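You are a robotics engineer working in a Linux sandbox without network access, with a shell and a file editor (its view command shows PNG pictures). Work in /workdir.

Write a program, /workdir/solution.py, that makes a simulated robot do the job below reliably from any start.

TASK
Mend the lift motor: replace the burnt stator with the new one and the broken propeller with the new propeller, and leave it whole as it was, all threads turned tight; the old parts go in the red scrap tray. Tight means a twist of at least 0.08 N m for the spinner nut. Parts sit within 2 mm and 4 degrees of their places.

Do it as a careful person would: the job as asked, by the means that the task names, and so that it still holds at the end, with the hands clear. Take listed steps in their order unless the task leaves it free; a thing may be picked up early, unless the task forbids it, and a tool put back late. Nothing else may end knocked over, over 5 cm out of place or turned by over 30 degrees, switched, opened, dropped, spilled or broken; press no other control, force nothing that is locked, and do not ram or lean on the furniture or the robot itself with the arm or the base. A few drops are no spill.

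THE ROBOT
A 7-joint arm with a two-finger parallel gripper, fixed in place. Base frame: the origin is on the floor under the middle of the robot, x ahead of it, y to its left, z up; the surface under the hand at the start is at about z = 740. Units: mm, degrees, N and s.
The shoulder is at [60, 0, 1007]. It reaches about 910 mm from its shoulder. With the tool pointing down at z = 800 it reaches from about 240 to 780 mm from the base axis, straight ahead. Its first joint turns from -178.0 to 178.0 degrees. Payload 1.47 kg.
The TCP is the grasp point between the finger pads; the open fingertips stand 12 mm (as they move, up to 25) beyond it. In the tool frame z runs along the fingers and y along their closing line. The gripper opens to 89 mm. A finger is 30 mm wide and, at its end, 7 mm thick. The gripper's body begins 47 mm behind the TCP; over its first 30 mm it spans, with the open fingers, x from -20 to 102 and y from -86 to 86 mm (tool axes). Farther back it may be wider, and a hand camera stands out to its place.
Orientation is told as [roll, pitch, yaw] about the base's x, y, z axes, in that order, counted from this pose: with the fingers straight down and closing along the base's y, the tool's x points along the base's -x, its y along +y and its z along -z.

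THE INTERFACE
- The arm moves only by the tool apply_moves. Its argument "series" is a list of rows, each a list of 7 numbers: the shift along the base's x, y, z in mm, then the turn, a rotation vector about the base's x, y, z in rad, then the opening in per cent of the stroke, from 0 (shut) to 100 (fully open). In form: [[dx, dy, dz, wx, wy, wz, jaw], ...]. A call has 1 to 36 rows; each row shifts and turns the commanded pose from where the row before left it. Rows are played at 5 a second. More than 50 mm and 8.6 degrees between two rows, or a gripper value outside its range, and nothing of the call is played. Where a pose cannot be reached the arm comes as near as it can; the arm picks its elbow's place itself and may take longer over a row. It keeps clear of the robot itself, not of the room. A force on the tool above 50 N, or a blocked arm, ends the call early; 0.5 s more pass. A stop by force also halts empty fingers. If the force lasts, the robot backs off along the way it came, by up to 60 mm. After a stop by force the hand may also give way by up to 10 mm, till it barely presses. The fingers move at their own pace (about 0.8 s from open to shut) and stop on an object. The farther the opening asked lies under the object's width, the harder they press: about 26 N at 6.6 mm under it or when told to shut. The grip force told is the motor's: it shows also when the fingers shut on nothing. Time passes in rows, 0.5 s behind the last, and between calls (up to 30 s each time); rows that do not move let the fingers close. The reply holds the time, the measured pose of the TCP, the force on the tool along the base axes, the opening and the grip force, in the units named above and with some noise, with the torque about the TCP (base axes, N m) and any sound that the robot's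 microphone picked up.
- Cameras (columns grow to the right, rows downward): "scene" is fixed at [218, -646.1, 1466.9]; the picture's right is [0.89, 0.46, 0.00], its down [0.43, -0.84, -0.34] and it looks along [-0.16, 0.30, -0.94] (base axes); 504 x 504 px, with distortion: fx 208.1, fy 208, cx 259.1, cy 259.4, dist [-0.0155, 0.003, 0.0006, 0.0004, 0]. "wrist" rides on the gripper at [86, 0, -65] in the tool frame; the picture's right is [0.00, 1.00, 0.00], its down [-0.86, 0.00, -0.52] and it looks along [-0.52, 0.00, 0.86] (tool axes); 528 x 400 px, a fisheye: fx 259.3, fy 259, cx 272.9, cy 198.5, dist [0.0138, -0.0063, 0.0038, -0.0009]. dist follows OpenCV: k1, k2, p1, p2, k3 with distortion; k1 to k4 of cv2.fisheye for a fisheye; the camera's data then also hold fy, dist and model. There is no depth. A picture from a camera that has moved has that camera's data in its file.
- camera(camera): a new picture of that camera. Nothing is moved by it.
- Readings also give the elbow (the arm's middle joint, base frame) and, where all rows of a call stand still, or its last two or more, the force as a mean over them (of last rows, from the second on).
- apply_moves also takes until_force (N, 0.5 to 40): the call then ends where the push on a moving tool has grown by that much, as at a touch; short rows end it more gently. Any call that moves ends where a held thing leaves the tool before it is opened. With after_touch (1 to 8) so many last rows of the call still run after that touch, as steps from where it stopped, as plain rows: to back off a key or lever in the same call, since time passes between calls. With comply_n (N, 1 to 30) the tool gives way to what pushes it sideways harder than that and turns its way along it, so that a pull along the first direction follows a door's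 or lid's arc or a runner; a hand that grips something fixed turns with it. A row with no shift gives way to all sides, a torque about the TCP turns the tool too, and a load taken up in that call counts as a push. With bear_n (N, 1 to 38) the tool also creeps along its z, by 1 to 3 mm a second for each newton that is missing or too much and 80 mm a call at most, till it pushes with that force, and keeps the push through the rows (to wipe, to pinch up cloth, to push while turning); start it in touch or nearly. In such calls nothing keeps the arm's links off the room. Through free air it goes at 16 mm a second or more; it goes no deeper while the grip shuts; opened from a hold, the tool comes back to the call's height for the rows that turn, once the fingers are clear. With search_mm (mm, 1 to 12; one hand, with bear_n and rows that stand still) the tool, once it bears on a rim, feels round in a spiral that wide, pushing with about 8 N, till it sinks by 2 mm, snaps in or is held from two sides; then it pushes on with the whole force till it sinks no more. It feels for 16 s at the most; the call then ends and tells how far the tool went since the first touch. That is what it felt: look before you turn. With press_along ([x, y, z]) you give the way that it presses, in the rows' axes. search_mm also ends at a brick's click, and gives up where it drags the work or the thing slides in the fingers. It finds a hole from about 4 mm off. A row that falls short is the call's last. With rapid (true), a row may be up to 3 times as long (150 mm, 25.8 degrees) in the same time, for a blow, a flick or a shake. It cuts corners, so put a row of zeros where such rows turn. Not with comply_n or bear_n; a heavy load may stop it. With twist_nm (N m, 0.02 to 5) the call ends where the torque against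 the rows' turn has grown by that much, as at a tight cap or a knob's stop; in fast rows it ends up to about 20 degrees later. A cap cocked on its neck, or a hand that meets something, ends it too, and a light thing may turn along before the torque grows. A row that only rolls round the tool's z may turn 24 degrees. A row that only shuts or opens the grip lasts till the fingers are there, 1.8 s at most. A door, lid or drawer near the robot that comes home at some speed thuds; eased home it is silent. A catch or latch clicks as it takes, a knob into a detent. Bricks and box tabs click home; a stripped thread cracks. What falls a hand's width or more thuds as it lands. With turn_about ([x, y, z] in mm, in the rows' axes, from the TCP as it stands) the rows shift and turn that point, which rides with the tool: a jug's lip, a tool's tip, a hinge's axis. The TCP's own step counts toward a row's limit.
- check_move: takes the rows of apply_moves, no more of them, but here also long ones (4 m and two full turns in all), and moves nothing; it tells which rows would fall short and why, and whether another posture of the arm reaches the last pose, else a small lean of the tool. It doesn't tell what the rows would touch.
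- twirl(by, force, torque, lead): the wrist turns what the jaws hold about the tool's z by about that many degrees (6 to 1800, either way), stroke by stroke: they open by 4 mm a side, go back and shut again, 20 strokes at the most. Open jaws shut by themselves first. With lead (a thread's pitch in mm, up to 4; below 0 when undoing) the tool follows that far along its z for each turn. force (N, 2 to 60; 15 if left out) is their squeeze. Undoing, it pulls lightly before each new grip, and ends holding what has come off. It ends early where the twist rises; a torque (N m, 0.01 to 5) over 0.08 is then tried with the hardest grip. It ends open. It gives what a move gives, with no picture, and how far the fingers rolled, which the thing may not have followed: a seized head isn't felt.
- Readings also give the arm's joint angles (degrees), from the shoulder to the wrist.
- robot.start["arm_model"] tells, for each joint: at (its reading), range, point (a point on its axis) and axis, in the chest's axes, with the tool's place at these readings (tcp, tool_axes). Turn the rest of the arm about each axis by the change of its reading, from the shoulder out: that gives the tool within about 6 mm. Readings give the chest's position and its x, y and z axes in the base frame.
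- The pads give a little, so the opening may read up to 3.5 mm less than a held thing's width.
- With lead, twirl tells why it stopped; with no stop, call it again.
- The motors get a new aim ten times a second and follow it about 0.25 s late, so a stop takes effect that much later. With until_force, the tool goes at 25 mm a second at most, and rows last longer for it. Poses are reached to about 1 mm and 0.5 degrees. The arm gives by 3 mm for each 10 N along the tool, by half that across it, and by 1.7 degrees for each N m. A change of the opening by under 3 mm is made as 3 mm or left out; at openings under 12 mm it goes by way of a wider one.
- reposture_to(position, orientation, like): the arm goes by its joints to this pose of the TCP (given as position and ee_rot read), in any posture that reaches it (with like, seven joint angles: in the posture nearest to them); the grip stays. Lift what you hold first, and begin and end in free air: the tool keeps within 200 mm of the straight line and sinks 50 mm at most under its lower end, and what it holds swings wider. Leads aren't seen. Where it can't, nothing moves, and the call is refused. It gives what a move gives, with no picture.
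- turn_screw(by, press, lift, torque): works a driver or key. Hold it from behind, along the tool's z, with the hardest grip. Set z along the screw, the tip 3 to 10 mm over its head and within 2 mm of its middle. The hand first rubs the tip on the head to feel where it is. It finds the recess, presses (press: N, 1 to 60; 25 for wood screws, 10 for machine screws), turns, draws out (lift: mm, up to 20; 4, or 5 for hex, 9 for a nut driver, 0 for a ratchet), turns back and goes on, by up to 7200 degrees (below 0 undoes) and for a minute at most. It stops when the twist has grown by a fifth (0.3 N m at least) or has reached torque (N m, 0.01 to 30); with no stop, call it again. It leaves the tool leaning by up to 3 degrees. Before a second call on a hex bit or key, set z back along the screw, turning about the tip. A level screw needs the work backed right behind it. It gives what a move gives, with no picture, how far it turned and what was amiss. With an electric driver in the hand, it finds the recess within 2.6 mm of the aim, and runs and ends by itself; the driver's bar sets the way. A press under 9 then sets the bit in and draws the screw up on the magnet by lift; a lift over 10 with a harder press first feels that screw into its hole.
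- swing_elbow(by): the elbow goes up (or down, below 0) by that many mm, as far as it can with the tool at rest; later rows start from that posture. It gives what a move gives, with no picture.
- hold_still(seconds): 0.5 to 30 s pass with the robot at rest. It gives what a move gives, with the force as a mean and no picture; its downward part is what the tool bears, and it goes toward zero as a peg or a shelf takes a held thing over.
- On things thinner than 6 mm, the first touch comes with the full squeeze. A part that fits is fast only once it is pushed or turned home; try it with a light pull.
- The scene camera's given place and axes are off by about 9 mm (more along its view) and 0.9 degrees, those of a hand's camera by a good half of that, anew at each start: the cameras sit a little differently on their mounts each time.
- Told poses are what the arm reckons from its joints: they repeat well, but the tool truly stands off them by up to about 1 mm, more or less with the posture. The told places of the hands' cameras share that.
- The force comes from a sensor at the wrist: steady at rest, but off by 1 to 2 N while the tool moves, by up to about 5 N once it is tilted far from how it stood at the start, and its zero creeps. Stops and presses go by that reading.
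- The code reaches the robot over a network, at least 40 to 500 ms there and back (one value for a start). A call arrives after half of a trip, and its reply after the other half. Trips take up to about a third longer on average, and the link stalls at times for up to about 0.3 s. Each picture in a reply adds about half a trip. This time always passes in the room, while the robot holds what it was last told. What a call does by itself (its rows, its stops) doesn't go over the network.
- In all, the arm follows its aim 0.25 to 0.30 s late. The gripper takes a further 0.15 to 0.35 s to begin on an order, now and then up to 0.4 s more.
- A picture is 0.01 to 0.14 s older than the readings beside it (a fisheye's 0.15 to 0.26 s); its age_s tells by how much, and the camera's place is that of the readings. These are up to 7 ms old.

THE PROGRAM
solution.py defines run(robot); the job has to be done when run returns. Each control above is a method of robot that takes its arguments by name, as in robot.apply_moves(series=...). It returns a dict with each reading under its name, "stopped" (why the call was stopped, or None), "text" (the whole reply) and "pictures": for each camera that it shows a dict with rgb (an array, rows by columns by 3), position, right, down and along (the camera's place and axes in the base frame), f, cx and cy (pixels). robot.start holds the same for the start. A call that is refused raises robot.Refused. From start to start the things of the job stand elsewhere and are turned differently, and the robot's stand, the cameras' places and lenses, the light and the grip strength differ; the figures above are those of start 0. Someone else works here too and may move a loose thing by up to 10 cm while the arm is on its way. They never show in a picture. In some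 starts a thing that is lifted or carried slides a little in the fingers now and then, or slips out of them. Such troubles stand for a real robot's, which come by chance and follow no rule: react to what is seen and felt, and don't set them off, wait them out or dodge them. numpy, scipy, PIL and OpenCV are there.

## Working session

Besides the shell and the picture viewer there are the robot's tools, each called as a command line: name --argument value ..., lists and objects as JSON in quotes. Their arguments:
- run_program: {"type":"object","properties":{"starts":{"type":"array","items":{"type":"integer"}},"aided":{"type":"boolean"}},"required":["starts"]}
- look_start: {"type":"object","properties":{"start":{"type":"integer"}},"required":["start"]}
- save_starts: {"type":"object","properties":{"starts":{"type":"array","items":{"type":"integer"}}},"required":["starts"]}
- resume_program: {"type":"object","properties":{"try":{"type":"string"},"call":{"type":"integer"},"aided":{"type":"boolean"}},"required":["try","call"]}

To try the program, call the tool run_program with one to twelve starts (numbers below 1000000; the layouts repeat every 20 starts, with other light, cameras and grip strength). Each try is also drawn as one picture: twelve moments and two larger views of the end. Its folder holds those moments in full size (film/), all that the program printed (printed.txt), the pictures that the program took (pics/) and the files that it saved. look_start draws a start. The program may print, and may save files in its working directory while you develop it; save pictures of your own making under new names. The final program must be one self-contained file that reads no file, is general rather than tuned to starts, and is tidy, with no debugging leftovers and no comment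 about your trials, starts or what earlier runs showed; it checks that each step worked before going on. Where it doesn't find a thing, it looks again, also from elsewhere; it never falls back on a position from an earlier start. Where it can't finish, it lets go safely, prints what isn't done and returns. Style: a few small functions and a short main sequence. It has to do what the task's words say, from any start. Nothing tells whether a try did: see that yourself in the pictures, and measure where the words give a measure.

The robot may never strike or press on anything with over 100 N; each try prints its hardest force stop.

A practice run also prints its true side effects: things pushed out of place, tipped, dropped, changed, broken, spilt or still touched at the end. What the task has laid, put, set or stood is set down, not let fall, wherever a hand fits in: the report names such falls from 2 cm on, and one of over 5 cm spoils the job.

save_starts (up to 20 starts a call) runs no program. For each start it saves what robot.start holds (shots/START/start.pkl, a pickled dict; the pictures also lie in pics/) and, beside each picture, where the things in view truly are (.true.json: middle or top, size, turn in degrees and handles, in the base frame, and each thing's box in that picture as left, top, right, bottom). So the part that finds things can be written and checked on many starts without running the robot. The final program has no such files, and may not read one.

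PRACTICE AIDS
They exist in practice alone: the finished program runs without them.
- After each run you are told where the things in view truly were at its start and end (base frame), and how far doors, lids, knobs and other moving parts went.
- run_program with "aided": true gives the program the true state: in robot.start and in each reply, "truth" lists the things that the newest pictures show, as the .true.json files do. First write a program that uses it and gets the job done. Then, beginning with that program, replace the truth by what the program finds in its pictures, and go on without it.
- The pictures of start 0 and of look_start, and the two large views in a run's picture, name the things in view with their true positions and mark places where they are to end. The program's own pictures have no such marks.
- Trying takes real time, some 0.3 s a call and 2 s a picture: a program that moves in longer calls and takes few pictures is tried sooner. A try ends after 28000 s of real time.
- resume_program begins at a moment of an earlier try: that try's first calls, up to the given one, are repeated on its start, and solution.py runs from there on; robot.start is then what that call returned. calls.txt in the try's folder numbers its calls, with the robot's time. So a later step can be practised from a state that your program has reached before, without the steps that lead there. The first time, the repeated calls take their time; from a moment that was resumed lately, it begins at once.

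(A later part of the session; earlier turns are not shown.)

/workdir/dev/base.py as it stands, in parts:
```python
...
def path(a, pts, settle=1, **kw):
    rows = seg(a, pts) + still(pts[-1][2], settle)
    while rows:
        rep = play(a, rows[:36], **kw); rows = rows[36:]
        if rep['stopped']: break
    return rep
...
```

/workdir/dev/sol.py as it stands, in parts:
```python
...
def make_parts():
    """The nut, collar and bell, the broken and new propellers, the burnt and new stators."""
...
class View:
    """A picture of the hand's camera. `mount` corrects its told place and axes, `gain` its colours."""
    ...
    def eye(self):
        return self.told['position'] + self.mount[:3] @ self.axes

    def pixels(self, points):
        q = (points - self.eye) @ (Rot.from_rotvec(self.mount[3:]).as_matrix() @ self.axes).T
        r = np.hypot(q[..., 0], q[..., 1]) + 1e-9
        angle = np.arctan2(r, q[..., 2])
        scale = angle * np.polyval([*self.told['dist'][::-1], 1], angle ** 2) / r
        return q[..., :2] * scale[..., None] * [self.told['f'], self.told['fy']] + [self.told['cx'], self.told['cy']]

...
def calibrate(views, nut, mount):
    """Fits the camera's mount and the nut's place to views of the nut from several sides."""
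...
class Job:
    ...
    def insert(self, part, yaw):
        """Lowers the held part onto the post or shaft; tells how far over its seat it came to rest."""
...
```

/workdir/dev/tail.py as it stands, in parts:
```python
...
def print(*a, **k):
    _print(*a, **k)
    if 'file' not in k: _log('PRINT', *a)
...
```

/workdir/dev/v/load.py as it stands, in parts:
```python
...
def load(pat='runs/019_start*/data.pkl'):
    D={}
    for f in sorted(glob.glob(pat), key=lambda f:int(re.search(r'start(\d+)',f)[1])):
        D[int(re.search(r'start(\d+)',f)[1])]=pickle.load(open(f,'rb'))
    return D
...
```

```bash
cd /workdir && grep -A45 "> put_aside bell" runs/020_start3/log.txt | sed -E 's/camera.*(motor bel[^;]*);.*/camera \1/' | cut -c1-200; grep -B3 -A12 "found no rest" runs/020_start0/log.txt | grep -v pinpoint | head -50 | cut -c1-200
```

```text
> put_aside bell
> grasp bell
  46 t142 apply 15  [401.6, -507.5, 841.3] [-0.1, -0.1, -135.9] F [0.0, -0.1, -0.1] Tz 0.0 gap 61.9 j [12, -8, -95] 
  47 t144 apply 7 {'until_force': 4} [401.1, -506.8, 806.7] [-0.1, -0.1, -136.0] F [0.1, -0.3, 0.3] Tz 0.0 gap 61.9 j [11, -9, -95] 
  48 t146 apply 1  [401.1, -506.7, 807.1] [-0.1, -0.1, -136.0] F [-0.12, -0.08, 0.31] Tz 0.0 gap 47.9 j [11, -9, -95] 
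> lift
  49 t148 apply 7  [401.8, -507.0, 833.6] [-0.1, -0.1, -136.0] F [0.1, 0.0, -0.7] Tz 0.01 gap 47.9 j [11, -8, -95]  heard: pop
> lay
  50 t150 apply 8  [173.3, -523.1, 833.5] [0.0, 0.0, -135.7] F [0.6, 0.0, 0.1] Tz 0.01 gap 7.1 j [9, -5, -119] stopped in row 6: the held thing left the tool; the commanded pose is now the measured on
PRINT Setback: stopped in row 6: the held thing left the tool; the commanded pose is now the measured one
> recover
  51 t152 apply 4  [173.1, -522.9, 872.9] [-0.1, -0.1, -135.8] F [0.4, 0.1, 0.1] Tz 0.01 gap 16.7 j [9, -4, -119] 
> put_aside bell
> locate bell
  52 t154 apply 2  [173.3, -523.5, 888.0] [0.0, 0.1, -135.8] F [0.1, -0.3, 0.2] Tz 0.0 gap 62.6 j [9, -3, -120] 
  53 camera motor bel [190.0, -441.0] 715.0 y161.0 t125
  = pinpoint bell 1v h12 0.42 [ 190.17 -429.73  740.  ] [0. 0.] from [ 192.8 -430.1  749. ] cpu 0.0
  = pinpoint bell 1v h12 0.07 [ 104.49 -650.37  740.  ] [0. 0.] from [ 111.8 -641.6  749. ] cpu 0.0
  = pinpoint bell 1v h12 0.06 [  59.6  -561.32  740.  ] [0. 0.] from [  60.8 -562.1  749. ] cpu 0.0
  54 t157 apply 5  [190.4, -429.4, 834.9] [0.0, 0.0, -106.2] F [0.0, 0.1, 0.0] Tz 0.01 gap 62.6 j [13, -3, -145] 
  55 camera motor bel [190.0, -441.0] 715.0 y161.0 t125
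  = pinpoint bell 2v h12 0.38 [ 188.05 -428.33  740.  ] [0. 0.] from [ 190.17 -429.73  740.  ] cpu 0.1
> survey bell
  56 t161 apply 16  [394.3, -456.6, 1014.6] [0.3, 0.0, 133.8] F [-0.1, -0.2, 0.2] Tz 0.0 gap 62.6 j [13, -4, -5] 
  57 camera motor bel [190.0, -441.0] 715.0 y161.0 t125
  = pinpoint bell 1v h12 0.24 [ 197.82 -721.38  750.58] [ 0.36 -0.01] from [ 207.2  -718.87  749.  ] cpu 0.1
  = pinpoint bell 1v h12 0.26 [ 399.17 -507.5   749.  ] [0. 0.] from [ 399.2  -507.37  749.  ] cpu 0.0
  = pinpoint bell 1v h12 0.18 [ 196.05 -431.86  740.  ] [0. 0.] from [ 202.7  -433.87  749.  ] cpu 0.0
  58 t166 apply 13  [481.6, -374.1, 1015.0] [-0.1, 0.2, 44.3] F [-0.1, 0.0, 0.2] Tz 0.0 gap 62.6 j [5, -2, 95] 
  59 camera motor bel [190.0, -441.0] 715.0 y161.0 t125
  = pinpoint bell 1v h12 0.08 [ 656.64 -382.97  740.  ] [0. 0.] from [ 649.7  -384.37  749.  ] cpu 0.1
  = pinpoint bell 1v h12 0.06 [ 398.18 -509.08  749.  ] [0. 0.] from [ 399.2  -504.37  749.  ] cpu 0.0
  = pinpoint bell 1v h12 -0.03 [ 653.24 -429.13  749.  ] [0. 0.] from [ 649.7  -432.37  749.  ] cpu 0.0
  60 t172 apply 24  [279.3, -567.1, 1015.2] [0.0, -0.1, -136.1] F [-0.1, 0.0, 0.3] Tz 0.0 gap 62.6 j [20, -10, -108] 
  61 camera motor bel [190.0, -441.0] 715.0 y161.0 t125
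  = pinpoint bell 1v h12 0.31 [ 406.83 -508.    749.  ] [0. 0.] from [ 403.7  -508.87  749.  ] cpu 0.0
  = pinpoint bell 1v h12 0.25 [ 191.47 -429.79  740.  ] [0. 0.] from [ 201.2  -436.87  749.  ] cpu 0.0
  = pinpoint bell 1v h12 0.19 [ 193.63 -712.8   751.04] [ 0.36 -0.01] from [ 204.2  -709.87  749.  ] cpu 0.1
  62 t178 apply 24  [373.9, -477.8, 1014.9] [-0.1, -0.2, 44.1] F [-0.2, -0.3, 0.2] Tz 0.0 gap 62.6 j [-2, 1, 79] 
  63 camera motor bel [190.0, -441.0] 715.0 y161.0 t125
  = pinpoint bell 1v h12 0.29 [ 402.09 -504.91  749.  ] [0. 0.] from [ 402.2  -505.87  749.  ] cpu 0.0
  = pinpoint bell 1v h12 0.31 [ 185.65 -422.03  740.  ] [0. 0.] from [ 195.2  -430.87  749.  ] cpu 0.0
  = pinpoint bell 1v h12 0.17 [ 583.06 -209.3   740.  ] [0. 0.] from [ 577.7  -217.87  749.  ] cpu 0.0
  64 t185 apply 24  [373.8, -477.7, 1014.5] [0.1, 0.0, -136.1] F [-0.2, -0.3, -0.1] Tz 0.0 gap 62.6 j [22, -8, -96] 
  65 camera motor bel [190.0, -441.0] 715.0 y161.0 t125
  = pinpoint bell 1v h12 0.38 [ 184.74 -430.09  740.  ] [0. 0.] from [ 193.7  -429.37  749.  ] cpu 0.0
  = pinpoint bell 1v h12 0.27 [ 401.06 -509.17  749.  ] [0. 0.] from [ 402.2  -508.87  749.  ] cpu 0.0
  = pinpoint bell 1v h12 0.14 [ 199.46 -719.1   740.  ] [0. 0.] from [ 205.7  -708.37  749.  ] cpu 0.1
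  66 t188 apply 7  [184.5, -430.0, 879.0] [0.0, 0.1, -106.2] F [0.2, -0.1, 0.2] Tz 0.0 gap 62.6 j [15, -1, -147] 
  67 camera motor bel [190.0, -441.0] 715.0 y161.0 t125
  = pinpoint bell 1v h12 0.49 [ 187.23 -422.89  740.  ] [0. 0.] from [ 187.74 -418.09  749.  ] cpu 0.0
  = pinpoint bell 1v h12 0.02 [  99.63 -343.97  740.  ] [0. 0.] from [  99.24 -353.59  749.  ] cpu 0.0
  = pinpoint bell 1v h12 0.07 [ 244.69 -478.1   740.  ] [0. 0.] from [ 244.74 -469.09  749.  ] cpu 0.0
  68 t191 apply 7  [188.2, -422.4, 835.1] [-0.1, -0.1, -150.7] F [0.0, -0.1, 0.2] Tz 0.01 gap 62.6 j [12, -2, -101] 
  69 camera motor bel [190.0, -441.0] 715.0 y161.0 t125
  = pinpoint bell 2v h12 0.24 [ 189.7  -433.71  740.  ] [0. 0.] from [ 187.23 -422.89  740.  ] cpu 0.1
> survey bell
  70 t195 apply 11  [394.4, -457.8, 1015.5] [0.0, -0.2, 133.8] F [-0.4, -0.1, 0.0] Tz 0.0 gap 62.6 j [18, -6, -4] 
--
> put_aside bell
> locate bell
  85 t228 apply 2  [188.7, -422.7, 878.7] [0.2, -0.1, -151.1] F [0.0, 0.0, 0.1] Tz 0.0 gap 62.6 j [16, -1, -102] 
  86 camera motor bel [190.0, -441.0] 715.0 y161.0 t125
  = pinpoint bell 1v h12 0.36 [ 185.06 -432.88  740.  ] [0. 0.] from [ 191.31 -430.02  749.  ] cpu 0.0
  = pinpoint bell 1v h12 0.03 [  97.4  -362.53  740.  ] [0. 0.] from [ 105.81 -362.52  749.  ] cpu 0.0
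  = pinpoint bell 1v h12 0.09 [ 268.51 -533.37  751.23] [-0.25  0.26] from [ 261.81 -524.52  749.  ] cpu 0.1
  87 t231 apply 7  [185.2, -432.8, 835.4] [-0.1, 0.3, -105.7] F [0.1, -0.3, 0.3] Tz 0.0 gap 62.6 j [23, -5, -145] 
  88 camera motor bel [190.0, -441.0] 715.0 y161.0 t125
  = pinpoint bell 2v h12 0.33 [ 186.32 -431.21  740.  ] [0. 0.] from [ 185.06 -432.88  740.  ] cpu 0.1
> survey bell
  89 t236 apply 17  [394.1, -456.9, 1014.4] [0.1, -0.2, 133.7] F [-0.1, 0.0, 0.3] Tz 0.0 gap 62.6 j [22, -7, -3] 
  90 camera motor bel [190.0, -441.0] 715.0 y161.0 t125
  = pinpoint bell 1v h12 0.26 [ 399.12 -507.81  749.  ] [0. 0.] from [ 399.2  -507.37  749.  ] cpu 0.0
  = pinpoint bell 1v h12 0.22 [ 197.5  -721.94  750.12] [ 0.36 -0.01] from [ 205.7  -717.37  749.  ] cpu 0.1
  = pinpoint bell 1v h12 0.22 [ 198.27 -432.63  740.  ] [0. 0.] from [ 204.2  -435.37  749.  ] cpu 0.0
  91 t240 apply 13  [482.0, -374.3, 1015.3] [0.1, -0.2, 44.1] F [-0.3, -0.5, 0.5] Tz 0.0 gap 62.6 j [12, -4, 97] 
  92 camera motor bel [190.0, -441.0] 715.0 y161.0 t125
  = pinpoint bell 1v h12 0.06 [ 656.23 -385.63  740.  ] [0. 0.] from [ 652.7  -387.37  749.  ] cpu 0.1
  = pinpoint bell 1v h12 0.05 [ 398.35 -505.73  749.  ] [0. 0.] from [ 399.2  -505.87  749.  ] cpu 0.0
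  = pinpoint bell 1v h12 -0.02 [ 651.62 -430.48  749.  ] [0. 0.] from [ 649.7  -432.37  749.  ] cpu 0.0
  93 t246 apply 24  [279.6, -567.4, 1016.2] [0.0, 0.2, -136.1] F [-0.1, -0.1, 0.0] Tz 0.0 gap 62.6 j [27, -13, -106] 
  94 camera motor bel [190.0, -441.0] 715.0 y161.0 t125
  = pinpoint bell 1v h12 0.27 [ 407.04 -507.64  749.  ] [0. 0.] from [ 403.7  -508.87  749.  ] cpu 0.0
  = pinpoint bell 1v h12 0.27 [ 190.66 -430.9   740.  ] [0. 0.] from [ 201.2  -435.37  749.  ] cpu 0.0
  = pinpoint bell 1v h12 0.18 [ 193.   -712.46  751.29] [ 0.36 -0.01] from [ 204.2  -711.37  749.  ] cpu 0.1
  95 t253 apply 24  [373.5, -477.8, 1013.8] [-0.1, 0.0, 43.9] F [0.0, -0.3, 0.2] Tz 0.0 gap 62.6 j [7, -2, 81] 
  96 camera motor bel [190.0, -441.0] 715.0 y161.0 t125
  = pinpoint bell 1v h12 0.30 [ 402.12 -505.33  749.  ] [0. 0.] from [ 402.2  -505.87  749.  ] cpu 0.0
  = pinpoint bell 1v h12 0.31 [ 185.76 -422.58  740.  ] [0. 0.] from [ 192.2  -426.37  749.  ] cpu 0.0
  = pinpoint bell 1v h12 0.08 [ 584.57 -208.79  740.  ] [0. 0.] from [ 577.7  -217.87  749.  ] cpu 0.0
  97 t259 apply 24  [373.6, -477.3, 1016.0] [-0.1, -0.1, -135.8] F [0.0, -0.2, 0.3] Tz -0.01 gap 62.6 j [30, -11, -94] 
  98 camera motor bel [190.0, -441.0] 715.0 y161.0 t125
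  = pinpoint bell 1v h12 0.38 [ 186.   -430.26  740.  ] [0. 0.] from [ 195.2  -429.37  749.  ] cpu 0.0
  = pinpoint bell 1v h12 0.26 [ 401.28 -509.22  749.  ] [0. 0.] from [ 402.2  -508.87  749.  ] cpu 0.0
  = pinpoint bell 1v h12 0.17 [ 198.88 -719.19  740.  ] [0. 0.] from [ 207.2  -709.87  749.  ] cpu 0.1
  99 t262 apply 7  [185.8, -430.6, 878.3] [-0.3, 0.2, -106.0] F [0.1, -0.2, 0.1] Tz 0.0 gap 62.6 j [23, -2, -146] 
  100 camera motor bel [190.0, -441.0] 715.0 y161.0 t125
  = pinpoint bell 1v h12 0.50 [ 188.35 -423.04  740.  ] [0. 0.] from [ 187.5  -418.26  749.  ] cpu 0.0
  = pinpoint bell 1v h12 0.07 [ 267.64 -523.43  751.72] [-0.25  0.26] from [ 261.   -512.76  749.  ] cpu 0.1
  = pinpoint bell 1v h12 0.08 [ 244.4  -479.19  740.  ] [0. 0.] from [ 244.5  -469.26  749.  ] cpu 0.0
  101 t265 apply 7  [188.1, -422.7, 835.3] [0.2, -0.2, -151.2] F [-0.2, -0.1, 0.5] Tz 0.0 gap 62.6 j [19, -4, -99] 
  102 camera motor bel [190.0, -441.0] 715.0 y161.0 t125
  = pinpoint bell 2v h12 0.27 [ 189.96 -434.13  740.  ] [0. 0.] from [ 188.35 -423.04  740.  ] cpu 0.1
> survey bell
  103 t269 apply 11  [395.7, -456.7, 1015.5] [0.3, 0.0, 134.2] F [0.0, -0.3, 0.4] Tz 0.0 gap 62.6 j [26, -9, -2] 
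--
> put_aside bell
> locate bell
  118 t302 apply 2  [187.7, -422.8, 879.1] [0.0, -0.2, -151.1] F [0.1, -0.2, 0.3] Tz 0.0 gap 62.6 j [26, -1, -101] 
  119 camera motor bel [190.0, -441.0] 715.0 y161.0 t125
  = pinpoint bell 1v h12 0.33 [ 185.65 -432.53  740.  ] [0. 0.] from [ 192.24 -430.24  749.  ] cpu 0.0
  = pinpoint bell 1v h12 0.03 [  97.24 -363.84  740.  ] [0. 0.] from [ 108.24 -359.74  749.  ] cpu 0.0
  = pinpoint bell 1v h12 0.13 [ 268.5  -532.97  751.21] [-0.25  0.26] from [ 261.24 -524.74  749.  ] cpu 0.1
  120 t305 apply 7  [185.8, -432.7, 835.3] [-0.3, 0.3, -105.8] F [-0.1, -0.2, -0.1] Tz 0.0 gap 62.6 j [33, -8, -142] 
  121 camera motor bel [190.0, -441.0] 715.0 y161.0 t125
  = pinpoint bell 2v h12 0.34 [ 186.05 -431.51  740.  ] [0. 0.] from [ 185.65 -432.53  740.  ] cpu 0.1
> survey bell
  122 t310 apply 17  [395.8, -456.3, 1014.6] [0.2, 0.0, 134.0] F [-0.2, -0.2, -0.3] Tz 0.0 gap 62.6 j [29, -10, -1] 
  123 camera motor bel [190.0, -441.0] 715.0 y161.0 t125
  = pinpoint bell 1v h12 0.26 [ 399.22 -507.96  749.  ] [0. 0.] from [ 399.2  -507.37  749.  ] cpu 0.0
  = pinpoint bell 1v h12 0.23 [ 197.   -721.04  750.34] [ 0.36 -0.01] from [ 205.7  -721.87  749.  ] cpu 0.1
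  = pinpoint bell 1v h12 0.21 [ 197.8  -432.75  740.  ] [0. 0.] from [ 204.2  -433.87  749.  ] cpu 0.0
  124 t314 apply 13  [480.7, -373.9, 1014.1] [0.2, -0.1, 43.9] F [-0.1, -0.4, 0.3] Tz 0.0 gap 62.6 j [22, -7, 99] 
  125 camera motor bel [190.0, -441.0] 715.0 y161.0 t125
  = pinpoint bell 1v h12 0.10 [ 656.63 -384.03  740.  ] [0. 0.] from [ 649.7  -384.37  749.  ] cpu 0.1
  = pinpoint bell 1v h12 0.06 [ 398.24 -509.66  749.  ] [0. 0.] from [ 399.2  -505.87  749.  ] cpu 0.0
  = pinpoint bell 1v h12 -0.01 [ 653.45 -428.78  749.  ] [0. 0.] from [ 649.7  -430.87  749.  ] cpu 0.0
  126 t321 apply 24  [280.5, -567.9, 1014.5] [-0.3, 0.3, -135.7] F [-0.1, -0.3, 0.1] Tz 0.0 gap 62.6 j [36, -18, -103] 
  127 camera motor bel [190.0, -441.0] 715.0 y161.0 t125
  = pinpoint bell 1v h12 0.27 [ 406.81 -507.55  749.  ] [0. 0.] from [ 403.7  -508.87  749.  ] cpu 0.0
  = pinpoint bell 1v h12 0.27 [ 190.92 -430.21  740.  ] [0. 0.] from [ 195.2  -429.37  749.  ] cpu 0.0
  = pinpoint bell 1v h12 0.12 [ 151.77 -670.11  750.75] [0.01 0.36] from [ 153.2  -660.37  749.  ] cpu 0.1
  128 t327 apply 24  [373.2, -478.4, 1015.0] [-0.1, -0.3, 43.8] F [-0.1, 0.1, 0.1] Tz 0.0 gap 62.6 j [14, -4, 82] 
  129 camera motor bel [190.0, -441.0] 715.0 y161.0 t125
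  = pinpoint bell 1v h12 0.29 [ 402.45 -505.26  749.  ] [0. 0.] from [ 402.2  -505.87  749.  ] cpu 0.0
  = pinpoint bell 1v h12 0.31 [ 185.69 -422.1   740.  ] [0. 0.] from [ 195.2  -430.87  749.  ] cpu 0.0
  = pinpoint bell 1v h12 0.14 [ 584.43 -208.08  740.  ] [0. 0.] from [ 576.2  -216.37  749.  ] cpu 0.0
  130 t334 apply 24  [373.5, -478.7, 1014.4] [0.0, -0.1, -136.1] F [0.1, -0.4, 0.3] Tz -0.01 gap 62.6 j [40, -15, -91] 
  131 camera motor bel [190.0, -441.0] 715.0 y161.0 t125
  = pinpoint bell 1v h12 0.38 [ 185.19 -430.3   740.  ] [0. 0.] from [ 193.7  -429.37  749.  ] cpu 0.0
  = pinpoint bell 1v h12 0.27 [ 401.46 -509.31  749.  ] [0. 0.] from [ 402.2  -510.37  749.  ] cpu 0.0
  = pinpoint bell 1v h12 0.19 [ 198.78 -715.4   746.09] [ 0.25 -0.26] from [ 204.2  -706.87  749.  ] cpu 0.1
  132 t337 apply 7  [185.2, -429.7, 878.9] [0.1, 0.3, -106.1] F [-0.4, -0.1, 0.0] Tz -0.01 gap 62.6 j [35, -2, -146] 
  133 camera motor bel [190.0, -441.0] 715.0 y161.0 t125
  = pinpoint bell 1v h12 0.50 [ 188.08 -422.5   740.  ] [0. 0.] from [ 188.19 -416.8   749.  ] cpu 0.0
  = pinpoint bell 1v h12 0.07 [ 245.19 -477.91  740.  ] [0. 0.] from [ 246.69 -466.3   749.  ] cpu 0.0
  = pinpoint bell 1v h12 0.07 [ 251.59 -519.38  752.34] [0.26 0.25] from [ 261.69 -509.8   749.  ] cpu 0.1
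  134 t340 apply 7  [187.9, -422.5, 835.5] [-0.2, -0.2, -150.7] F [-0.3, -0.2, 0.0] Tz 0.0 gap 62.6 j [35, -7, -97] 
  135 camera motor bel [190.0, -441.0] 715.0 y161.0 t125
  = pinpoint bell 2v h12 0.25 [ 189.87 -433.68  740.  ] [0. 0.] from [ 188.08 -422.5   740.  ] cpu 0.1
> survey bell
  136 t343 apply 11  [395.5, -457.5, 1015.3] [0.3, 0.0, 133.9] F [-0.1, 0.2, 0.3] Tz -0.01 gap 62.6 j [35, -13, 0] 
--
> put_aside bell
> locate bell
  151 t376 apply 2  [187.5, -423.0, 878.9] [-0.2, -0.1, -151.1] F [-0.1, 0.1, 0.1] Tz -0.01 gap 62.6 j [45, -2, -100] 
  152 camera motor bel [190.0, -441.0] 715.0 y161.0 t125
  = pinpoint bell 1v h12 0.34 [ 185.52 -432.59  740.  ] [0. 0.] from [ 191.01 -430.33  749.  ] cpu 0.0
  = pinpoint bell 1v h12 0.12 [ 268.77 -533.09  751.22] [-0.25  0.26] from [ 261.51 -524.83  749.  ] cpu 0.1
  = pinpoint bell 1v h12 0.12 [ 311.95 -422.28  740.  ] [0. 0.] from [ 309.51 -418.33  749.  ] cpu 0.0
  153 t379 apply 7  [186.3, -432.4, 835.8] [0.3, 0.3, -105.8] F [-0.1, -0.2, 0.1] Tz -0.01 gap 62.6 j [47, -12, -139] 
  154 camera motor bel [190.0, -441.0] 715.0 y161.0 t125
  = pinpoint bell 2v h12 0.33 [ 185.98 -431.51  740.  ] [0. 0.] from [ 185.52 -432.59  740.  ] cpu 0.1
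> survey bell
  155 t384 apply 17  [394.7, -457.1, 1014.6] [0.1, -0.1, 133.9] F [-0.3, -0.1, 0.0] Tz 0.0 gap 62.6 j [37, -13, 1] 
  156 camera motor bel [190.0, -441.0] 715.0 y161.0 t125
  = pinpoint bell 1v h12 0.27 [ 399.26 -507.53  749.  ] [0. 0.] from [ 399.2  -507.37  749.  ] cpu 0.0
  = pinpoint bell 1v h12 0.21 [ 197.44 -432.43  740.  ] [0. 0.] from [ 202.7  -433.87  749.  ] cpu 0.0
  = pinpoint bell 1v h12 0.22 [ 196.03 -720.17  750.11] [ 0.36 -0.01] from [ 204.2  -715.87  749.  ] cpu 0.1
  157 t388 apply 13  [481.7, -374.0, 1014.9] [-0.1, -0.2, 44.0] F [0.0, -0.1, 0.4] Tz 0.0 gap 62.6 j [28, -9, 100] 
  158 camera motor bel [190.0, -441.0] 715.0 y161.0 t125
  = pinpoint bell 1v h12 0.09 [ 655.88 -384.1   740.  ] [0. 0.] from [ 649.7  -387.37  749.  ] cpu 0.1
  = pinpoint bell 1v h12 0.06 [ 397.27 -508.9   749.  ] [0. 0.] from [ 399.2  -505.87  749.  ] cpu 0.0
  = pinpoint bell 1v h12 -0.02 [ 650.59 -430.26  749.  ] [0. 0.] from [ 649.7  -430.87  749.  ] cpu 0.0
  159 t395 apply 24  [278.2, -568.4, 1014.8] [0.0, 0.1, -135.9] F [0.0, -0.1, 0.1] Tz -0.01 gap 62.6 j [48, -25, -99] 
  160 camera motor bel [190.0, -441.0] 715.0 y161.0 t125
  = pinpoint bell 1v h12 0.33 [ 406.7  -508.05  749.  ] [0. 0.] from [ 403.7  -508.87  749.  ] cpu 0.0
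  = pinpoint bell 1v h12 0.28 [ 190.53 -430.24  740.  ] [0. 0.] from [ 201.2  -435.37  749.  ] cpu 0.0
  = pinpoint bell 1v h12 0.13 [ 162.07 -668.98  752.16] [-0.25  0.26] from [ 153.2  -658.87  749.  ] cpu 0.1
  161 t402 apply 24  [373.5, -478.0, 1015.2] [0.1, 0.1, 44.1] F [0.0, 0.1, 0.2] Tz 0.0 gap 62.6 j [23, -8, 84] 
  162 camera motor bel [190.0, -441.0] 715.0 y161.0 t125
  = pinpoint bell 1v h12 0.29 [ 402.65 -505.45  749.  ] [0. 0.] from [ 402.2  -505.87  749.  ] cpu 0.0
  = pinpoint bell 1v h12 0.31 [ 185.61 -422.01  740.  ] [0. 0.] from [ 192.2  -427.87  749.  ] cpu 0.0
  = pinpoint bell 1v h12 0.07 [ 360.16 -518.02  749.  ] [0. 0.] from [ 360.2  -517.87  749.  ] cpu 0.0
  163 t408 apply 24  [373.5, -478.4, 1014.5] [0.0, 0.1, -136.0] F [0.0, -0.2, 0.1] Tz -0.01 gap 62.6 j [50, -20, -88] 
  164 camera motor bel [190.0, -441.0] 715.0 y161.0 t125
  = pinpoint bell 1v h12 0.36 [ 185.11 -430.14  740.  ] [0. 0.] from [ 193.7  -429.37  749.  ] cpu 0.0
  = pinpoint bell 1v h12 0.27 [ 401.34 -509.02  749.  ] [0. 0.] from [ 402.2  -508.87  749.  ] cpu 0.0
  = pinpoint bell 1v h12 0.13 [ 143.7  -669.93  749.27] [0.26 0.25] from [ 142.7  -660.37  749.  ] cpu 0.1
  165 t411 apply 7  [184.3, -430.0, 879.3] [-0.2, 0.0, -106.3] F [0.0, -0.1, 0.0] Tz -0.01 gap 62.6 j [55, -5, -144] 
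  166 camera motor bel [190.0, -441.0] 715.0 y161.0 t125
  = pinpoint bell 1v h12 0.50 [ 188.64 -422.99  740.  ] [0. 0.] from [ 188.11 -418.14  749.  ] cpu 0.0
  = pinpoint bell 1v h12 0.09 [ 251.54 -521.5   751.33] [0.26 0.25] from [ 260.11 -514.14  749.  ] cpu 0.1
  = pinpoint bell 1v h12 0.08 [ 244.81 -478.93  740.  ] [0. 0.] from [ 243.61 -470.64  749.  ] cpu 0.0
  167 t414 apply 7  [189.0, -422.8, 834.8] [-0.1, -0.1, -150.5] F [0.0, -0.2, 0.0] Tz -0.01 gap 62.6 j [50, -12, -94] 
  168 camera motor bel [190.0, -441.0] 715.0 y161.0 t125
  = pinpoint bell 2v h12 0.21 [ 190.44 -433.43  740.  ] [0. 0.] from [ 188.64 -422.99  740.  ] cpu 0.1
> survey bell
  169 t418 apply 11  [395.0, -457.2, 1014.4] [0.1, 0.1, 133.6] F [-0.3, 0.0, -0.2] Tz -0.01 gap 62.6 j [44, -16, 3] 
--
> put_aside bell
> locate bell
  184 t452 apply 2  [189.4, -423.1, 879.7] [-0.2, 0.1, -150.9] F [-0.3, -0.2, -0.2] Tz -0.01 gap 62.6 j [68, -5, -98] 
  185 camera motor bel [190.0, -441.0] 715.0 y161.0 t125
  = pinpoint bell 1v h12 0.34 [ 187.59 -434.34  740.  ] [0. 0.] from [ 194.95 -429.37  749.  ] cpu 0.0
  = pinpoint bell 1v h12 0.06 [  95.28 -359.78  740.  ] [0. 0.] from [ 104.95 -363.37  749.  ] cpu 0.0
  = pinpoint bell 1v h12 0.12 [ 313.58 -420.66  740.  ] [0. 0.] from [ 310.45 -417.37  749.  ] cpu 0.0
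  186 t455 apply 7  [186.9, -434.4, 834.1] [0.3, 0.0, -106.0] F [0.1, 0.0, -0.1] Tz -0.01 gap 62.6 j [66, -26, -129] 
  187 camera motor bel [190.0, -441.0] 715.0 y161.0 t125
  = pinpoint bell 2v h12 0.32 [ 185.88 -431.81  740.  ] [0. 0.] from [ 187.59 -434.34  740.  ] cpu 0.1
> survey bell
  188 t460 apply 17  [395.8, -456.8, 1015.6] [-0.2, -0.3, 133.8] F [-0.1, -0.1, -0.1] Tz -0.01 gap 62.6 j [46, -17, 4] 
  189 camera motor bel [190.0, -441.0] 715.0 y161.0 t125
  = pinpoint bell 1v h12 0.26 [ 399.04 -507.87  749.  ] [0. 0.] from [ 399.2  -507.37  749.  ] cpu 0.0
  = pinpoint bell 1v h12 0.21 [ 197.62 -432.87  740.  ] [0. 0.] from [ 202.7  -433.87  749.  ] cpu 0.0
  = pinpoint bell 1v h12 0.23 [ 197.55 -721.31  750.7 ] [ 0.36 -0.01] from [ 207.2  -720.37  749.  ] cpu 0.1
  190 t464 apply 13  [480.9, -373.9, 1014.4] [0.0, -0.3, 44.0] F [0.0, -0.2, 0.0] Tz -0.01 gap 62.6 j [36, -12, 102] 
  191 camera motor bel [190.0, -441.0] 715.0 y161.0 t125
  = pinpoint bell 1v h12 0.10 [ 656.75 -383.68  740.  ] [0. 0.] from [ 649.7  -384.37  749.  ] cpu 0.1
  = pinpoint bell 1v h12 0.04 [ 398.36 -509.6   749.  ] [0. 0.] from [ 399.2  -505.87  749.  ] cpu 0.0
  = pinpoint bell 1v h12 -0.03 [ 653.25 -429.32  749.  ] [0. 0.] from [ 649.7  -432.37  749.  ] cpu 0.0
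  192 t470 apply 24  [280.3, -568.1, 1014.3] [0.0, 0.5, -136.1] F [0.1, 0.0, 0.0] Tz -0.01 gap 62.6 j [57, -32, -96] 
  193 camera motor bel [190.0, -441.0] 715.0 y161.0 t125
  = pinpoint bell 1v h12 0.25 [ 406.62 -508.06  749.  ] [0. 0.] from [ 403.7  -508.87  749.  ] cpu 0.0
  = pinpoint bell 1v h12 0.28 [ 190.41 -429.03  740.  ] [0. 0.] from [ 201.2  -435.37  749.  ] cpu 0.0
  = pinpoint bell 1v h12 0.19 [ 192.26 -712.28  750.99] [ 0.36 -0.01] from [ 202.7  -709.87  749.  ] cpu 0.1
  194 t477 apply 24  [374.4, -478.9, 1014.2] [0.0, 0.0, 44.4] F [0.0, -0.1, -0.1] Tz 0.0 gap 62.6 j [32, -12, 86] 
  195 camera motor bel [190.0, -441.0] 715.0 y161.0 t125
  = pinpoint bell 1v h12 0.32 [ 402.35 -505.05  749.  ] [0. 0.] from [ 402.2  -505.87  749.  ] cpu 0.0
  = pinpoint bell 1v h12 0.30 [ 185.59 -422.2   740.  ] [0. 0.] from [ 192.2  -427.87  749.  ] cpu 0.0
  = pinpoint bell 1v h12 0.09 [ 361.91 -516.6   749.  ] [0. 0.] from [ 357.2  -516.37  749.  ] cpu 0.0
  196 t483 apply 24  [374.0, -478.7, 1014.2] [0.1, 0.0, -136.2] F [-0.2, -0.2, 0.0] Tz -0.01 gap 62.6 j [62, -28, -84] 
  197 camera motor bel [190.0, -441.0] 715.0 y161.0 t125
  = pinpoint bell 1v h12 0.36 [ 185.04 -430.31  740.  ] [0. 0.] from [ 195.2  -429.37  749.  ] cpu 0.0
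  = pinpoint bell 1v h12 0.25 [ 401.67 -509.19  749.  ] [0. 0.] from [ 402.2  -510.37  749.  ] cpu 0.0
  = pinpoint bell 1v h12 0.15 [ 208.57 -716.52  749.99] [-0.25  0.26] from [ 202.7  -711.37  749.  ] cpu 0.1
  198 t486 apply 7  [185.2, -429.8, 879.5] [-0.2, -0.2, -105.7] F [0.1, 0.2, -0.1] Tz -0.01 gap 62.6 j [84, -27, -128] 
  199 camera motor bel [190.0, -441.0] 715.0 y161.0 t125
  = pinpoint bell 1v h12 0.50 [ 187.76 -422.86  740.  ] [0. 0.] from [ 189.54 -418.31  749.  ] cpu 0.0
  = pinpoint bell 1v h12 0.02 [  81.51 -362.11  740.  ] [0. 0.] from [  92.04 -359.81  749.  ] cpu 0.0
  = pinpoint bell 1v h12 0.08 [ 245.51 -477.57  740.  ] [0. 0.] from [ 246.54 -466.31  749.  ] cpu 0.0
  200 t489 apply 7  [187.9, -423.2, 834.6] [0.0, 0.1, -150.9] F [-0.5, 0.0, 0.2] Tz -0.01 gap 62.6 j [66, -22, -86] 
  201 camera motor bel [190.0, -441.0] 715.0 y161.0 t125
  = pinpoint bell 2v h12 0.27 [ 189.67 -433.68  740.  ] [0. 0.] from [ 187.76 -422.86  740.  ] cpu 0.1
> survey bell
  202 t492 apply 11  [394.5, -456.7, 1015.0] [0.1, -0.1, 133.7] F [0.0, 0.4, 0.0] Tz -0.01 gap 62.6 j [51, -20, 5] 
> lay
  168 t336 apply 8  [132.9, -563.4, 784.2] [0.1, -0.2, -135.2] F [0.0, -0.1, -0.5] Tz 0.0 gap 46.3 j [2, -2, -126] 
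  169 t337 apply 9 {'until_force': 3.0} [133.0, -563.6, 781.0] [0.1, -0.2, -135.2] F [0.1, -0.1, 0.5] Tz 0.0 gap 46.3 j [2, -2, -126] stopped in row 4: the force on the tool changed by as much as was 
PRINT Setback: the bell found no rest
> recover
> lift
  170 t340 apply 9  [133.9, -564.2, 832.4] [0.1, -0.2, -135.1] F [0.1, 0.0, -0.5] Tz 0.0 gap 46.3 j [2, -1, -126] 
> lay
  171 t342 apply 3  [132.3, -562.8, 783.6] [0.1, -0.3, -135.1] F [0.0, 0.1, -0.7] Tz -0.01 gap 46.3 j [2, -2, -126] 
  172 t343 apply 9 {'until_force': 3.0} [132.3, -562.7, 781.2] [0.1, -0.2, -135.2] F [0.0, -0.1, 0.1] Tz 0.0 gap 46.3 j [2, -2, -126] stopped in row 3: the force on the tool changed by as much as was 
PRINT Setback: the bell found no rest
> recover
> lift
  173 t346 apply 9  [131.6, -563.0, 834.0] [0.1, -0.2, -135.2] F [0.3, 0.0, -0.6] Tz 0.0 gap 46.3 j [2, -1, -127] 
> lay
  174 t347 apply 3  [133.1, -563.3, 782.6] [0.1, -0.3, -134.6] F [-0.4, 0.2, -0.6] Tz 0.0 gap 46.3 j [2, -1, -127] 
  175 t348 apply 8 {'until_force': 3.0} [132.9, -563.2, 781.1] [0.1, -0.2, -134.7] F [-0.1, 0.4, 0.4] Tz 0.0 gap 46.3 j [2, -1, -127] stopped in row 3: the force on the tool changed by as much as was 
PRINT Setback: the bell found no rest
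> fit bell
> insert bell
  176 t351 apply 9  [366.7, -542.1, 834.0] [-0.1, -0.3, -134.9] F [-0.3, 0.0, -0.7] Tz 0.0 gap 46.3 j [5, -4, -103] 
  177 camera new stato [365.0, -542.0] 778.0 y134.0 t0; new prope [539.0, -433.0] 761.0 y135.0 t0; propeller [178.0, -518.0] 740.0 y-135.0 t0; motor bel [364.0, -544.0] 793.0 y-124.0 t2; spinner n [22
PRINT Setback: the bell has moved in the fingers
> recover
> lift
  178 t353 apply 5  [366.1, -541.4, 851.5] [-0.2, -0.3, -134.9] F [-0.2, -0.1, -0.8] Tz 0.0 gap 46.3 j [5, -4, -103] 
> lay
  179 t355 apply 8  [132.9, -564.1, 783.3] [-0.1, -0.4, -135.3] F [0.0, -0.5, 0.2] Tz 0.0 gap 46.3 j [0, 0, -127] 
  180 t357 apply 9 {'until_force': 3.0} [133.4, -563.7, 780.9] [-0.2, -0.3, -135.3] F [-0.2, -0.1, 0.3] Tz 0.0 gap 46.3 j [0, 0, -127] stopped in row 3: the force on the tool changed by as much as was
PRINT Setback: the bell found no rest
> recover
> lift
  181 t359 apply 9  [133.4, -563.1, 834.6] [-0.1, -0.3, -135.3] F [0.0, -0.1, -0.6] Tz -0.01 gap 46.3 j [0, 0, -127] 
> lay
  182 t360 apply 3  [132.5, -564.8, 782.1] [0.1, -0.2, -135.0] F [0.0, 0.1, -0.3] Tz 0.0 gap 46.3 j [0, 0, -128] 
  183 t362 apply 8 {'until_force': 3.0} [132.3, -564.1, 781.0] [0.0, -0.2, -135.0] F [-0.1, 0.1, -0.6] Tz 0.0 gap 46.3 j [0, 0, -128] stopped in row 3: the force on the tool changed by as much as was 
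PRINT Setback: the bell found no rest
> recover
> lift
  184 t364 apply 8  [132.5, -563.3, 833.7] [0.0, -0.2, -135.0] F [0.2, 0.3, -0.5] Tz 0.01 gap 46.3 j [0, 0, -128] 
> lay
  185 t366 apply 3  [132.3, -563.5, 783.4] [0.1, -0.2, -135.0] F [-0.3, 0.1, -0.9] Tz 0.01 gap 46.3 j [0, 0, -128] 
  186 t367 apply 9 {'until_force': 3.0} [132.7, -564.4, 781.2] [0.0, -0.2, -135.0] F [-0.2, 0.1, 0.1] Tz 0.0 gap 46.3 j [0, 0, -128] stopped in row 3: the force on the tool changed by as much as was a
PRINT Setback: the bell found no rest
  187 t368 apply 2  [132.5, -563.9, 861.1] [0.0, -0.2, -135.0] F [0.1, -0.2, -0.7] Tz 0.0 gap 46.3 j [0, 0, -128] 
PRINT Not done: fit the bell; snap the bell home; fit the new propeller; fit the collar; screw the spinner nut tight
```

```bash
cd /workdir && python3 dev/sheet.py /tmp/a.png 3 1 0 - runs/020_start3/pics/053_wrist.png runs/020_start3/pics/055_wrist.png runs/020_start3/pics/069_wrist.png runs/020_start4/pics/097_wrist.png runs/020_start8/pics/087_wrist.png runs/020_start0/pics/177_wrist.png; cat dev/sheet.py | head -30; ls runs/020_start3/pics | head -30 | tr '\n' ' '
```

```text
import sys, cv2, numpy as np, glob, os
# usage: sheet.py out cols scale rot180 crop(x0,y0,x1,y1|-) files...
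out, cols, sc, rot, crop = sys.argv[1], int(sys.argv[2]), float(sys.argv[3]), int(sys.argv[4]), sys.argv[5]
L=[]
for f in sys.argv[6:]:
    im=cv2.imread(f)
    if crop!='-':
        x0,y0,x1,y1=map(int,crop.split(',')); im=im[y0:y1,x0:x1]
    if rot: im=im[::-1,::-1]
    im=cv2.resize(im,None,fx=sc,fy=sc,interpolation=cv2.INTER_CUBIC)
    cv2.putText(im,'/'.join(f.split('/')[-3::2]),(5,15),0,0.5,(0,255,255),1)
    L.append(im)
while len(L)%cols: L.append(np.zeros_like(L[0]))
cv2.imwrite(out,np.vstack([np.hstack(L[i:i+cols]) for i in range(0,len(L),cols)]))
000_scene.json 000_scene.png 000_wrist.json 000_wrist.png 004_wrist.json 004_wrist.png 006_wrist.json 006_wrist.png 010_wrist.json 010_wrist.png 012_wrist.json 012_wrist.png 015_wrist.json 015_wrist.png 058_wrist.json 058_wrist.png 072_wrist.json 072_wrist.png 074_wrist.json 074_wrist.png 077_wrist.json 077_wrist.png 079_wrist.json 079_wrist.png 082_wrist.json 082_wrist.png 084_wrist.json 084_wrist.png 087_wrist.json 087_wrist.png [ WARN:0@0.018] global loadsave.cpp:275 findDecoder imread_('runs/020_start3/pics/053_wrist.png'): can't open/read file: check file path/integrity
Traceback (most recent call last):
  File "/workdir/dev/sheet.py", line 10, in <module>
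    im=cv2.resize(im,None,fx=sc,fy=sc,interpolation=cv2.INTER_CUBIC)
cv2.error: OpenCV(4.12.0) /io/opencv/modules/imgproc/src/resize.cpp:4208: error: (-215:Assertion failed) !ssize.empty() in function 'resize'
```

View /tmp/a.png

```text
The path /tmp/a.png does not exist. Please provide a valid path.
```

```bash
cd /workdir && sed -n 1,16p runs/020_start3/calls.txt | cut -c1-160; sed -n 50,56p runs/020_start3/calls.txt | cut -c1-160; for s in 3 4 8 0; do ls runs/020_start$s/pics | grep wrist.png | cut -c1-3 | tr '\n' ' '; echo; grep -E "^  [0-9]+ camera" runs/020_start$s/log.txt | awk '{printf $1" "}'; echo; done
```

```text
1 4.8 s reposture_to
2 6.1 s apply_moves
3 6.5 s camera
4 8.8 s apply_moves
5 9.1 s camera
6 10.6 s apply_moves
7 12.6 s apply_moves
8 12.9 s camera
9 15.1 s apply_moves
10 15.5 s camera
11 17.7 s apply_moves
12 18.0 s camera
13 21.0 s apply_moves
14 27.2 s apply_moves
15 35.4 s apply_moves
16 43.8 s apply_moves
50 150.2 s apply_moves
51 152.5 s apply_moves
52 154.3 s apply_moves
53 154.6 s camera
54 156.7 s apply_moves
55 157.0 s camera
56 161.3 s apply_moves
000 004 006 010 012 015 058 072 074 077 079 082 084 087 089 091 093 096 099 101 104 106 108 111 114 116 118 121 123 125 128 130 132 134 137 139 142 144 146 149 151 154 156 158 161 163 165 167 169 172 174 176 179 181 183 186 188 190 193 195 197 199 202 204 206 208 210 213 215 217 219 222 224 227 229 231 233 235 238 240 242 244 246 248 251 253 255 
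3 5 8 10 12 42 53 55 57 59 61 63 65 67 69 71 73 75 77 79 81 83 86 88 90 92 94 96 98 100 102 104 106 108 110 112 114 116 119 121 123 125 127 129 131 133 135 137 139 141 143 145 147 149 152 154 156 158 160 162 164 166 168 170 172 174 176 178 180 182 185 187 189 191 193 195 197 199 201 203 205 207 209 211 213 215 
000 004 006 009 012 014 054 077 084 086 096 104 106 109 111 113 115 122 129 131 138 145 147 157 163 165 174 181 183 192 198 200 208 
3 5 8 10 12 39 58 63 65 74 81 83 85 87 89 91 97 103 105 111 117 119 128 134 136 144 150 152 160 166 168 175 
000 003 006 010 012 015 060 084 090 092 103 109 111 113 121 127 135 137 145 154 156 158 168 175 178 180 190 216 
3 5 8 10 12 43 62 67 69 78 83 85 87 94 99 106 108 115 123 125 127 136 143 145 147 156 178 
000 003 006 009 012 015 018 020 068 089 095 097 108 114 116 118 120 123 125 132 138 140 151 157 159 166 173 175 185 191 193 200 212 
3 5 8 10 13 15 17 50 67 72 74 83 88 90 92 94 96 98 104 110 112 121 127 129 135 141 143 152 158 160 166 177 
```

```bash
cd /workdir && python3 dev/sheet.py /tmp/a.png 3 1 0 - runs/020_start3/pics/072_wrist.png runs/020_start3/pics/074_wrist.png runs/020_start3/pics/091_wrist.png runs/020_start4/pics/122_wrist.png runs/020_start8/pics/111_wrist.png runs/020_start0/pics/212_wrist.png
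```

```text
(no output)
```

View /tmp/a.png

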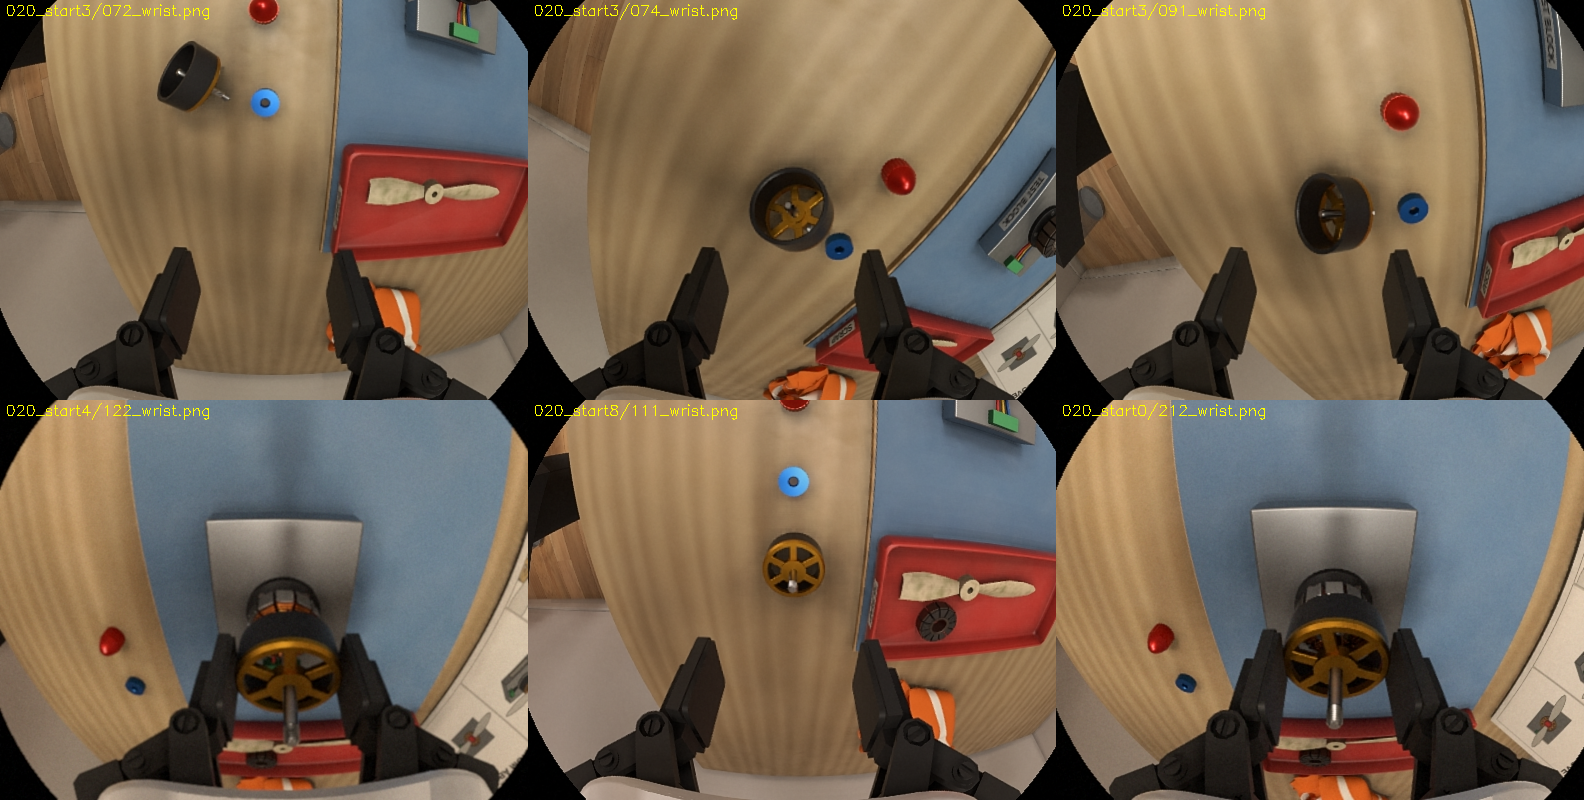

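```bash
cd /workdir && grep "= find_motor" runs/020_start{4,8,3,0}/log.txt | cut -c1-220; cat > dev/v/ov.py <<'EOF'
import sys, json, cv2, numpy as np, re
sys.path.insert(0,'/workdir/dev'); import sol as S
def pic(path):
    j=json.load(open(path.replace('.png','.json'))); j['rgb']=cv2.imread(path)[:,:,::-1].astype(float)
    return j
def draw(view, circles, foot, tilt=np.eye(3), sc=5, half=70, centre=None):
    c=view.pixels(np.array(foot,float)+tilt[:,2]*12 if centre is None else centre); x0,y0=(c-half).astype(int)
    im=np.clip(view.rgb*1.4,0,255).astype(np.uint8)
    M=np.array([[sc,0,-x0*sc],[0,sc,-y0*sc]],float); im=cv2.warpAffine(im,M,(2*half*sc,)*2,flags=cv2.INTER_CUBIC)
    a=np.radians(np.arange(0,360,6))
    for r,h in circles:
        P=foot+np.c_[r*np.cos(a),r*np.sin(a),0*a+h]@tilt.T
        for p in (view.pixels(P)-[x0,y0])*sc: cv2.circle(im,tuple(np.rint(p).astype(int)),1,(0,255,0),-1)
    return im[:,:,::-1]
EOF
cat runs/020_start4/pics/122_wrist.json | head -c 700
```

```text
runs/020_start4/log.txt:  = find_motor (array([592.45, -25.71, 820.  ]), np.float64(0.0), array([-6.71,  1.13,  0.56,  0.  , -0.  , -0.  ]), array([0.95, 0.99, 1.07]), np.float64(98.0)) cpu 2.0
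runs/020_start8/log.txt:  = find_motor (array([ 541.64, -436.65,  820.  ]), np.float64(-46.0), array([ 6.27,  1.3 ,  4.08,  0.  , -0.  ,  0.  ]), array([0.97, 1.  , 1.04]), np.float64(53.0)) cpu 2.1
runs/020_start3/log.txt:  = find_motor (array([ 401.33, -506.72,  820.  ]), np.float64(-46.0), array([ 5.03, -3.04,  1.17, -0.  , -0.  ,  0.  ]), array([0.99, 0.99, 1.02]), np.float64(52.5)) cpu 2.0
runs/020_start0/log.txt:  = find_motor (array([ 365.81, -542.3 ,  820.  ]), np.float64(-45.0), array([-3.48,  4.02,  8.15,  0.01, -0.  , -0.  ]), array([0.96, 0.99, 1.05]), np.float64(53.5)) cpu 3.2
{"position": [593.3, 60.8, 898.3], "right": [1.0, -0.0011, 0.0019], "down": [-0.0019, -0.8566, 0.516], "along": [0.0011, -0.516, -0.8566], "f": 259.3, "cx": 272.9, "cy": 198.5, "fy": 259.0, "dist": [0.0138, -0.0063, 0.0038, -0.0009], "model": "fisheye", "age_s": 0.175}
```

```bash
cd /workdir && cat > dev/v/t1.py <<'EOF'
from ov import *
import glob
L=[]
def cal(s,xy):
    fs=sorted(glob.glob(f'runs/020_start{s}/pics/*wrist.png'))
    m=np.zeros(6); nut=S.make_parts()[0]; nut.foot=np.array([*xy,820.])
    S.calibrate([S.View(pic(f),m,np.ones(3)) for f in fs[2:6]],nut,m); print(s,m.round(4),nut.foot); return m
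m4=cal(4,(592,-25)); m8=cal(8,(542,-436)); m3=cal(3,(401,-507))
C=[(24,0),(24,25),(20,25),(3,52)]
L.append(draw(S.View(pic('runs/020_start4/pics/122_wrist.png'),m4,1),C,np.array([593.3,-26.5,802.7]),half=85,sc=4))
L.append(draw(S.View(pic('runs/020_start8/pics/111_wrist.png'),m8,1),C,np.array([308.3,-454.2,740]),half=42.5,sc=8) if 0 else cv2.resize(draw(S.View(pic('runs/020_start8/pics/111_wrist.png'),m8,1),C,np.array([308.3,-454.2,740]),half=48,sc=7),(680,680)))
cv2.imwrite('/tmp/a.png',np.hstack(L))
EOF
python3 dev/v/t1.py
```

```text
4 [-6.7194e+00  1.1266e+00  5.2530e-01  8.0000e-04 -5.0000e-04 -2.4000e-03] [592.44843527 -25.70537897 820.        ]
8 [6.2911e+00 1.2687e+00 4.0839e+00 2.5000e-03 1.0000e-04 2.0000e-03] [ 541.64166979 -436.65072636  820.        ]
3 [ 5.0154e+00 -3.0861e+00  1.2234e+00 -1.3000e-03 -2.3000e-03  1.0000e-04] [ 401.32929148 -506.73380419  820.        ]
```

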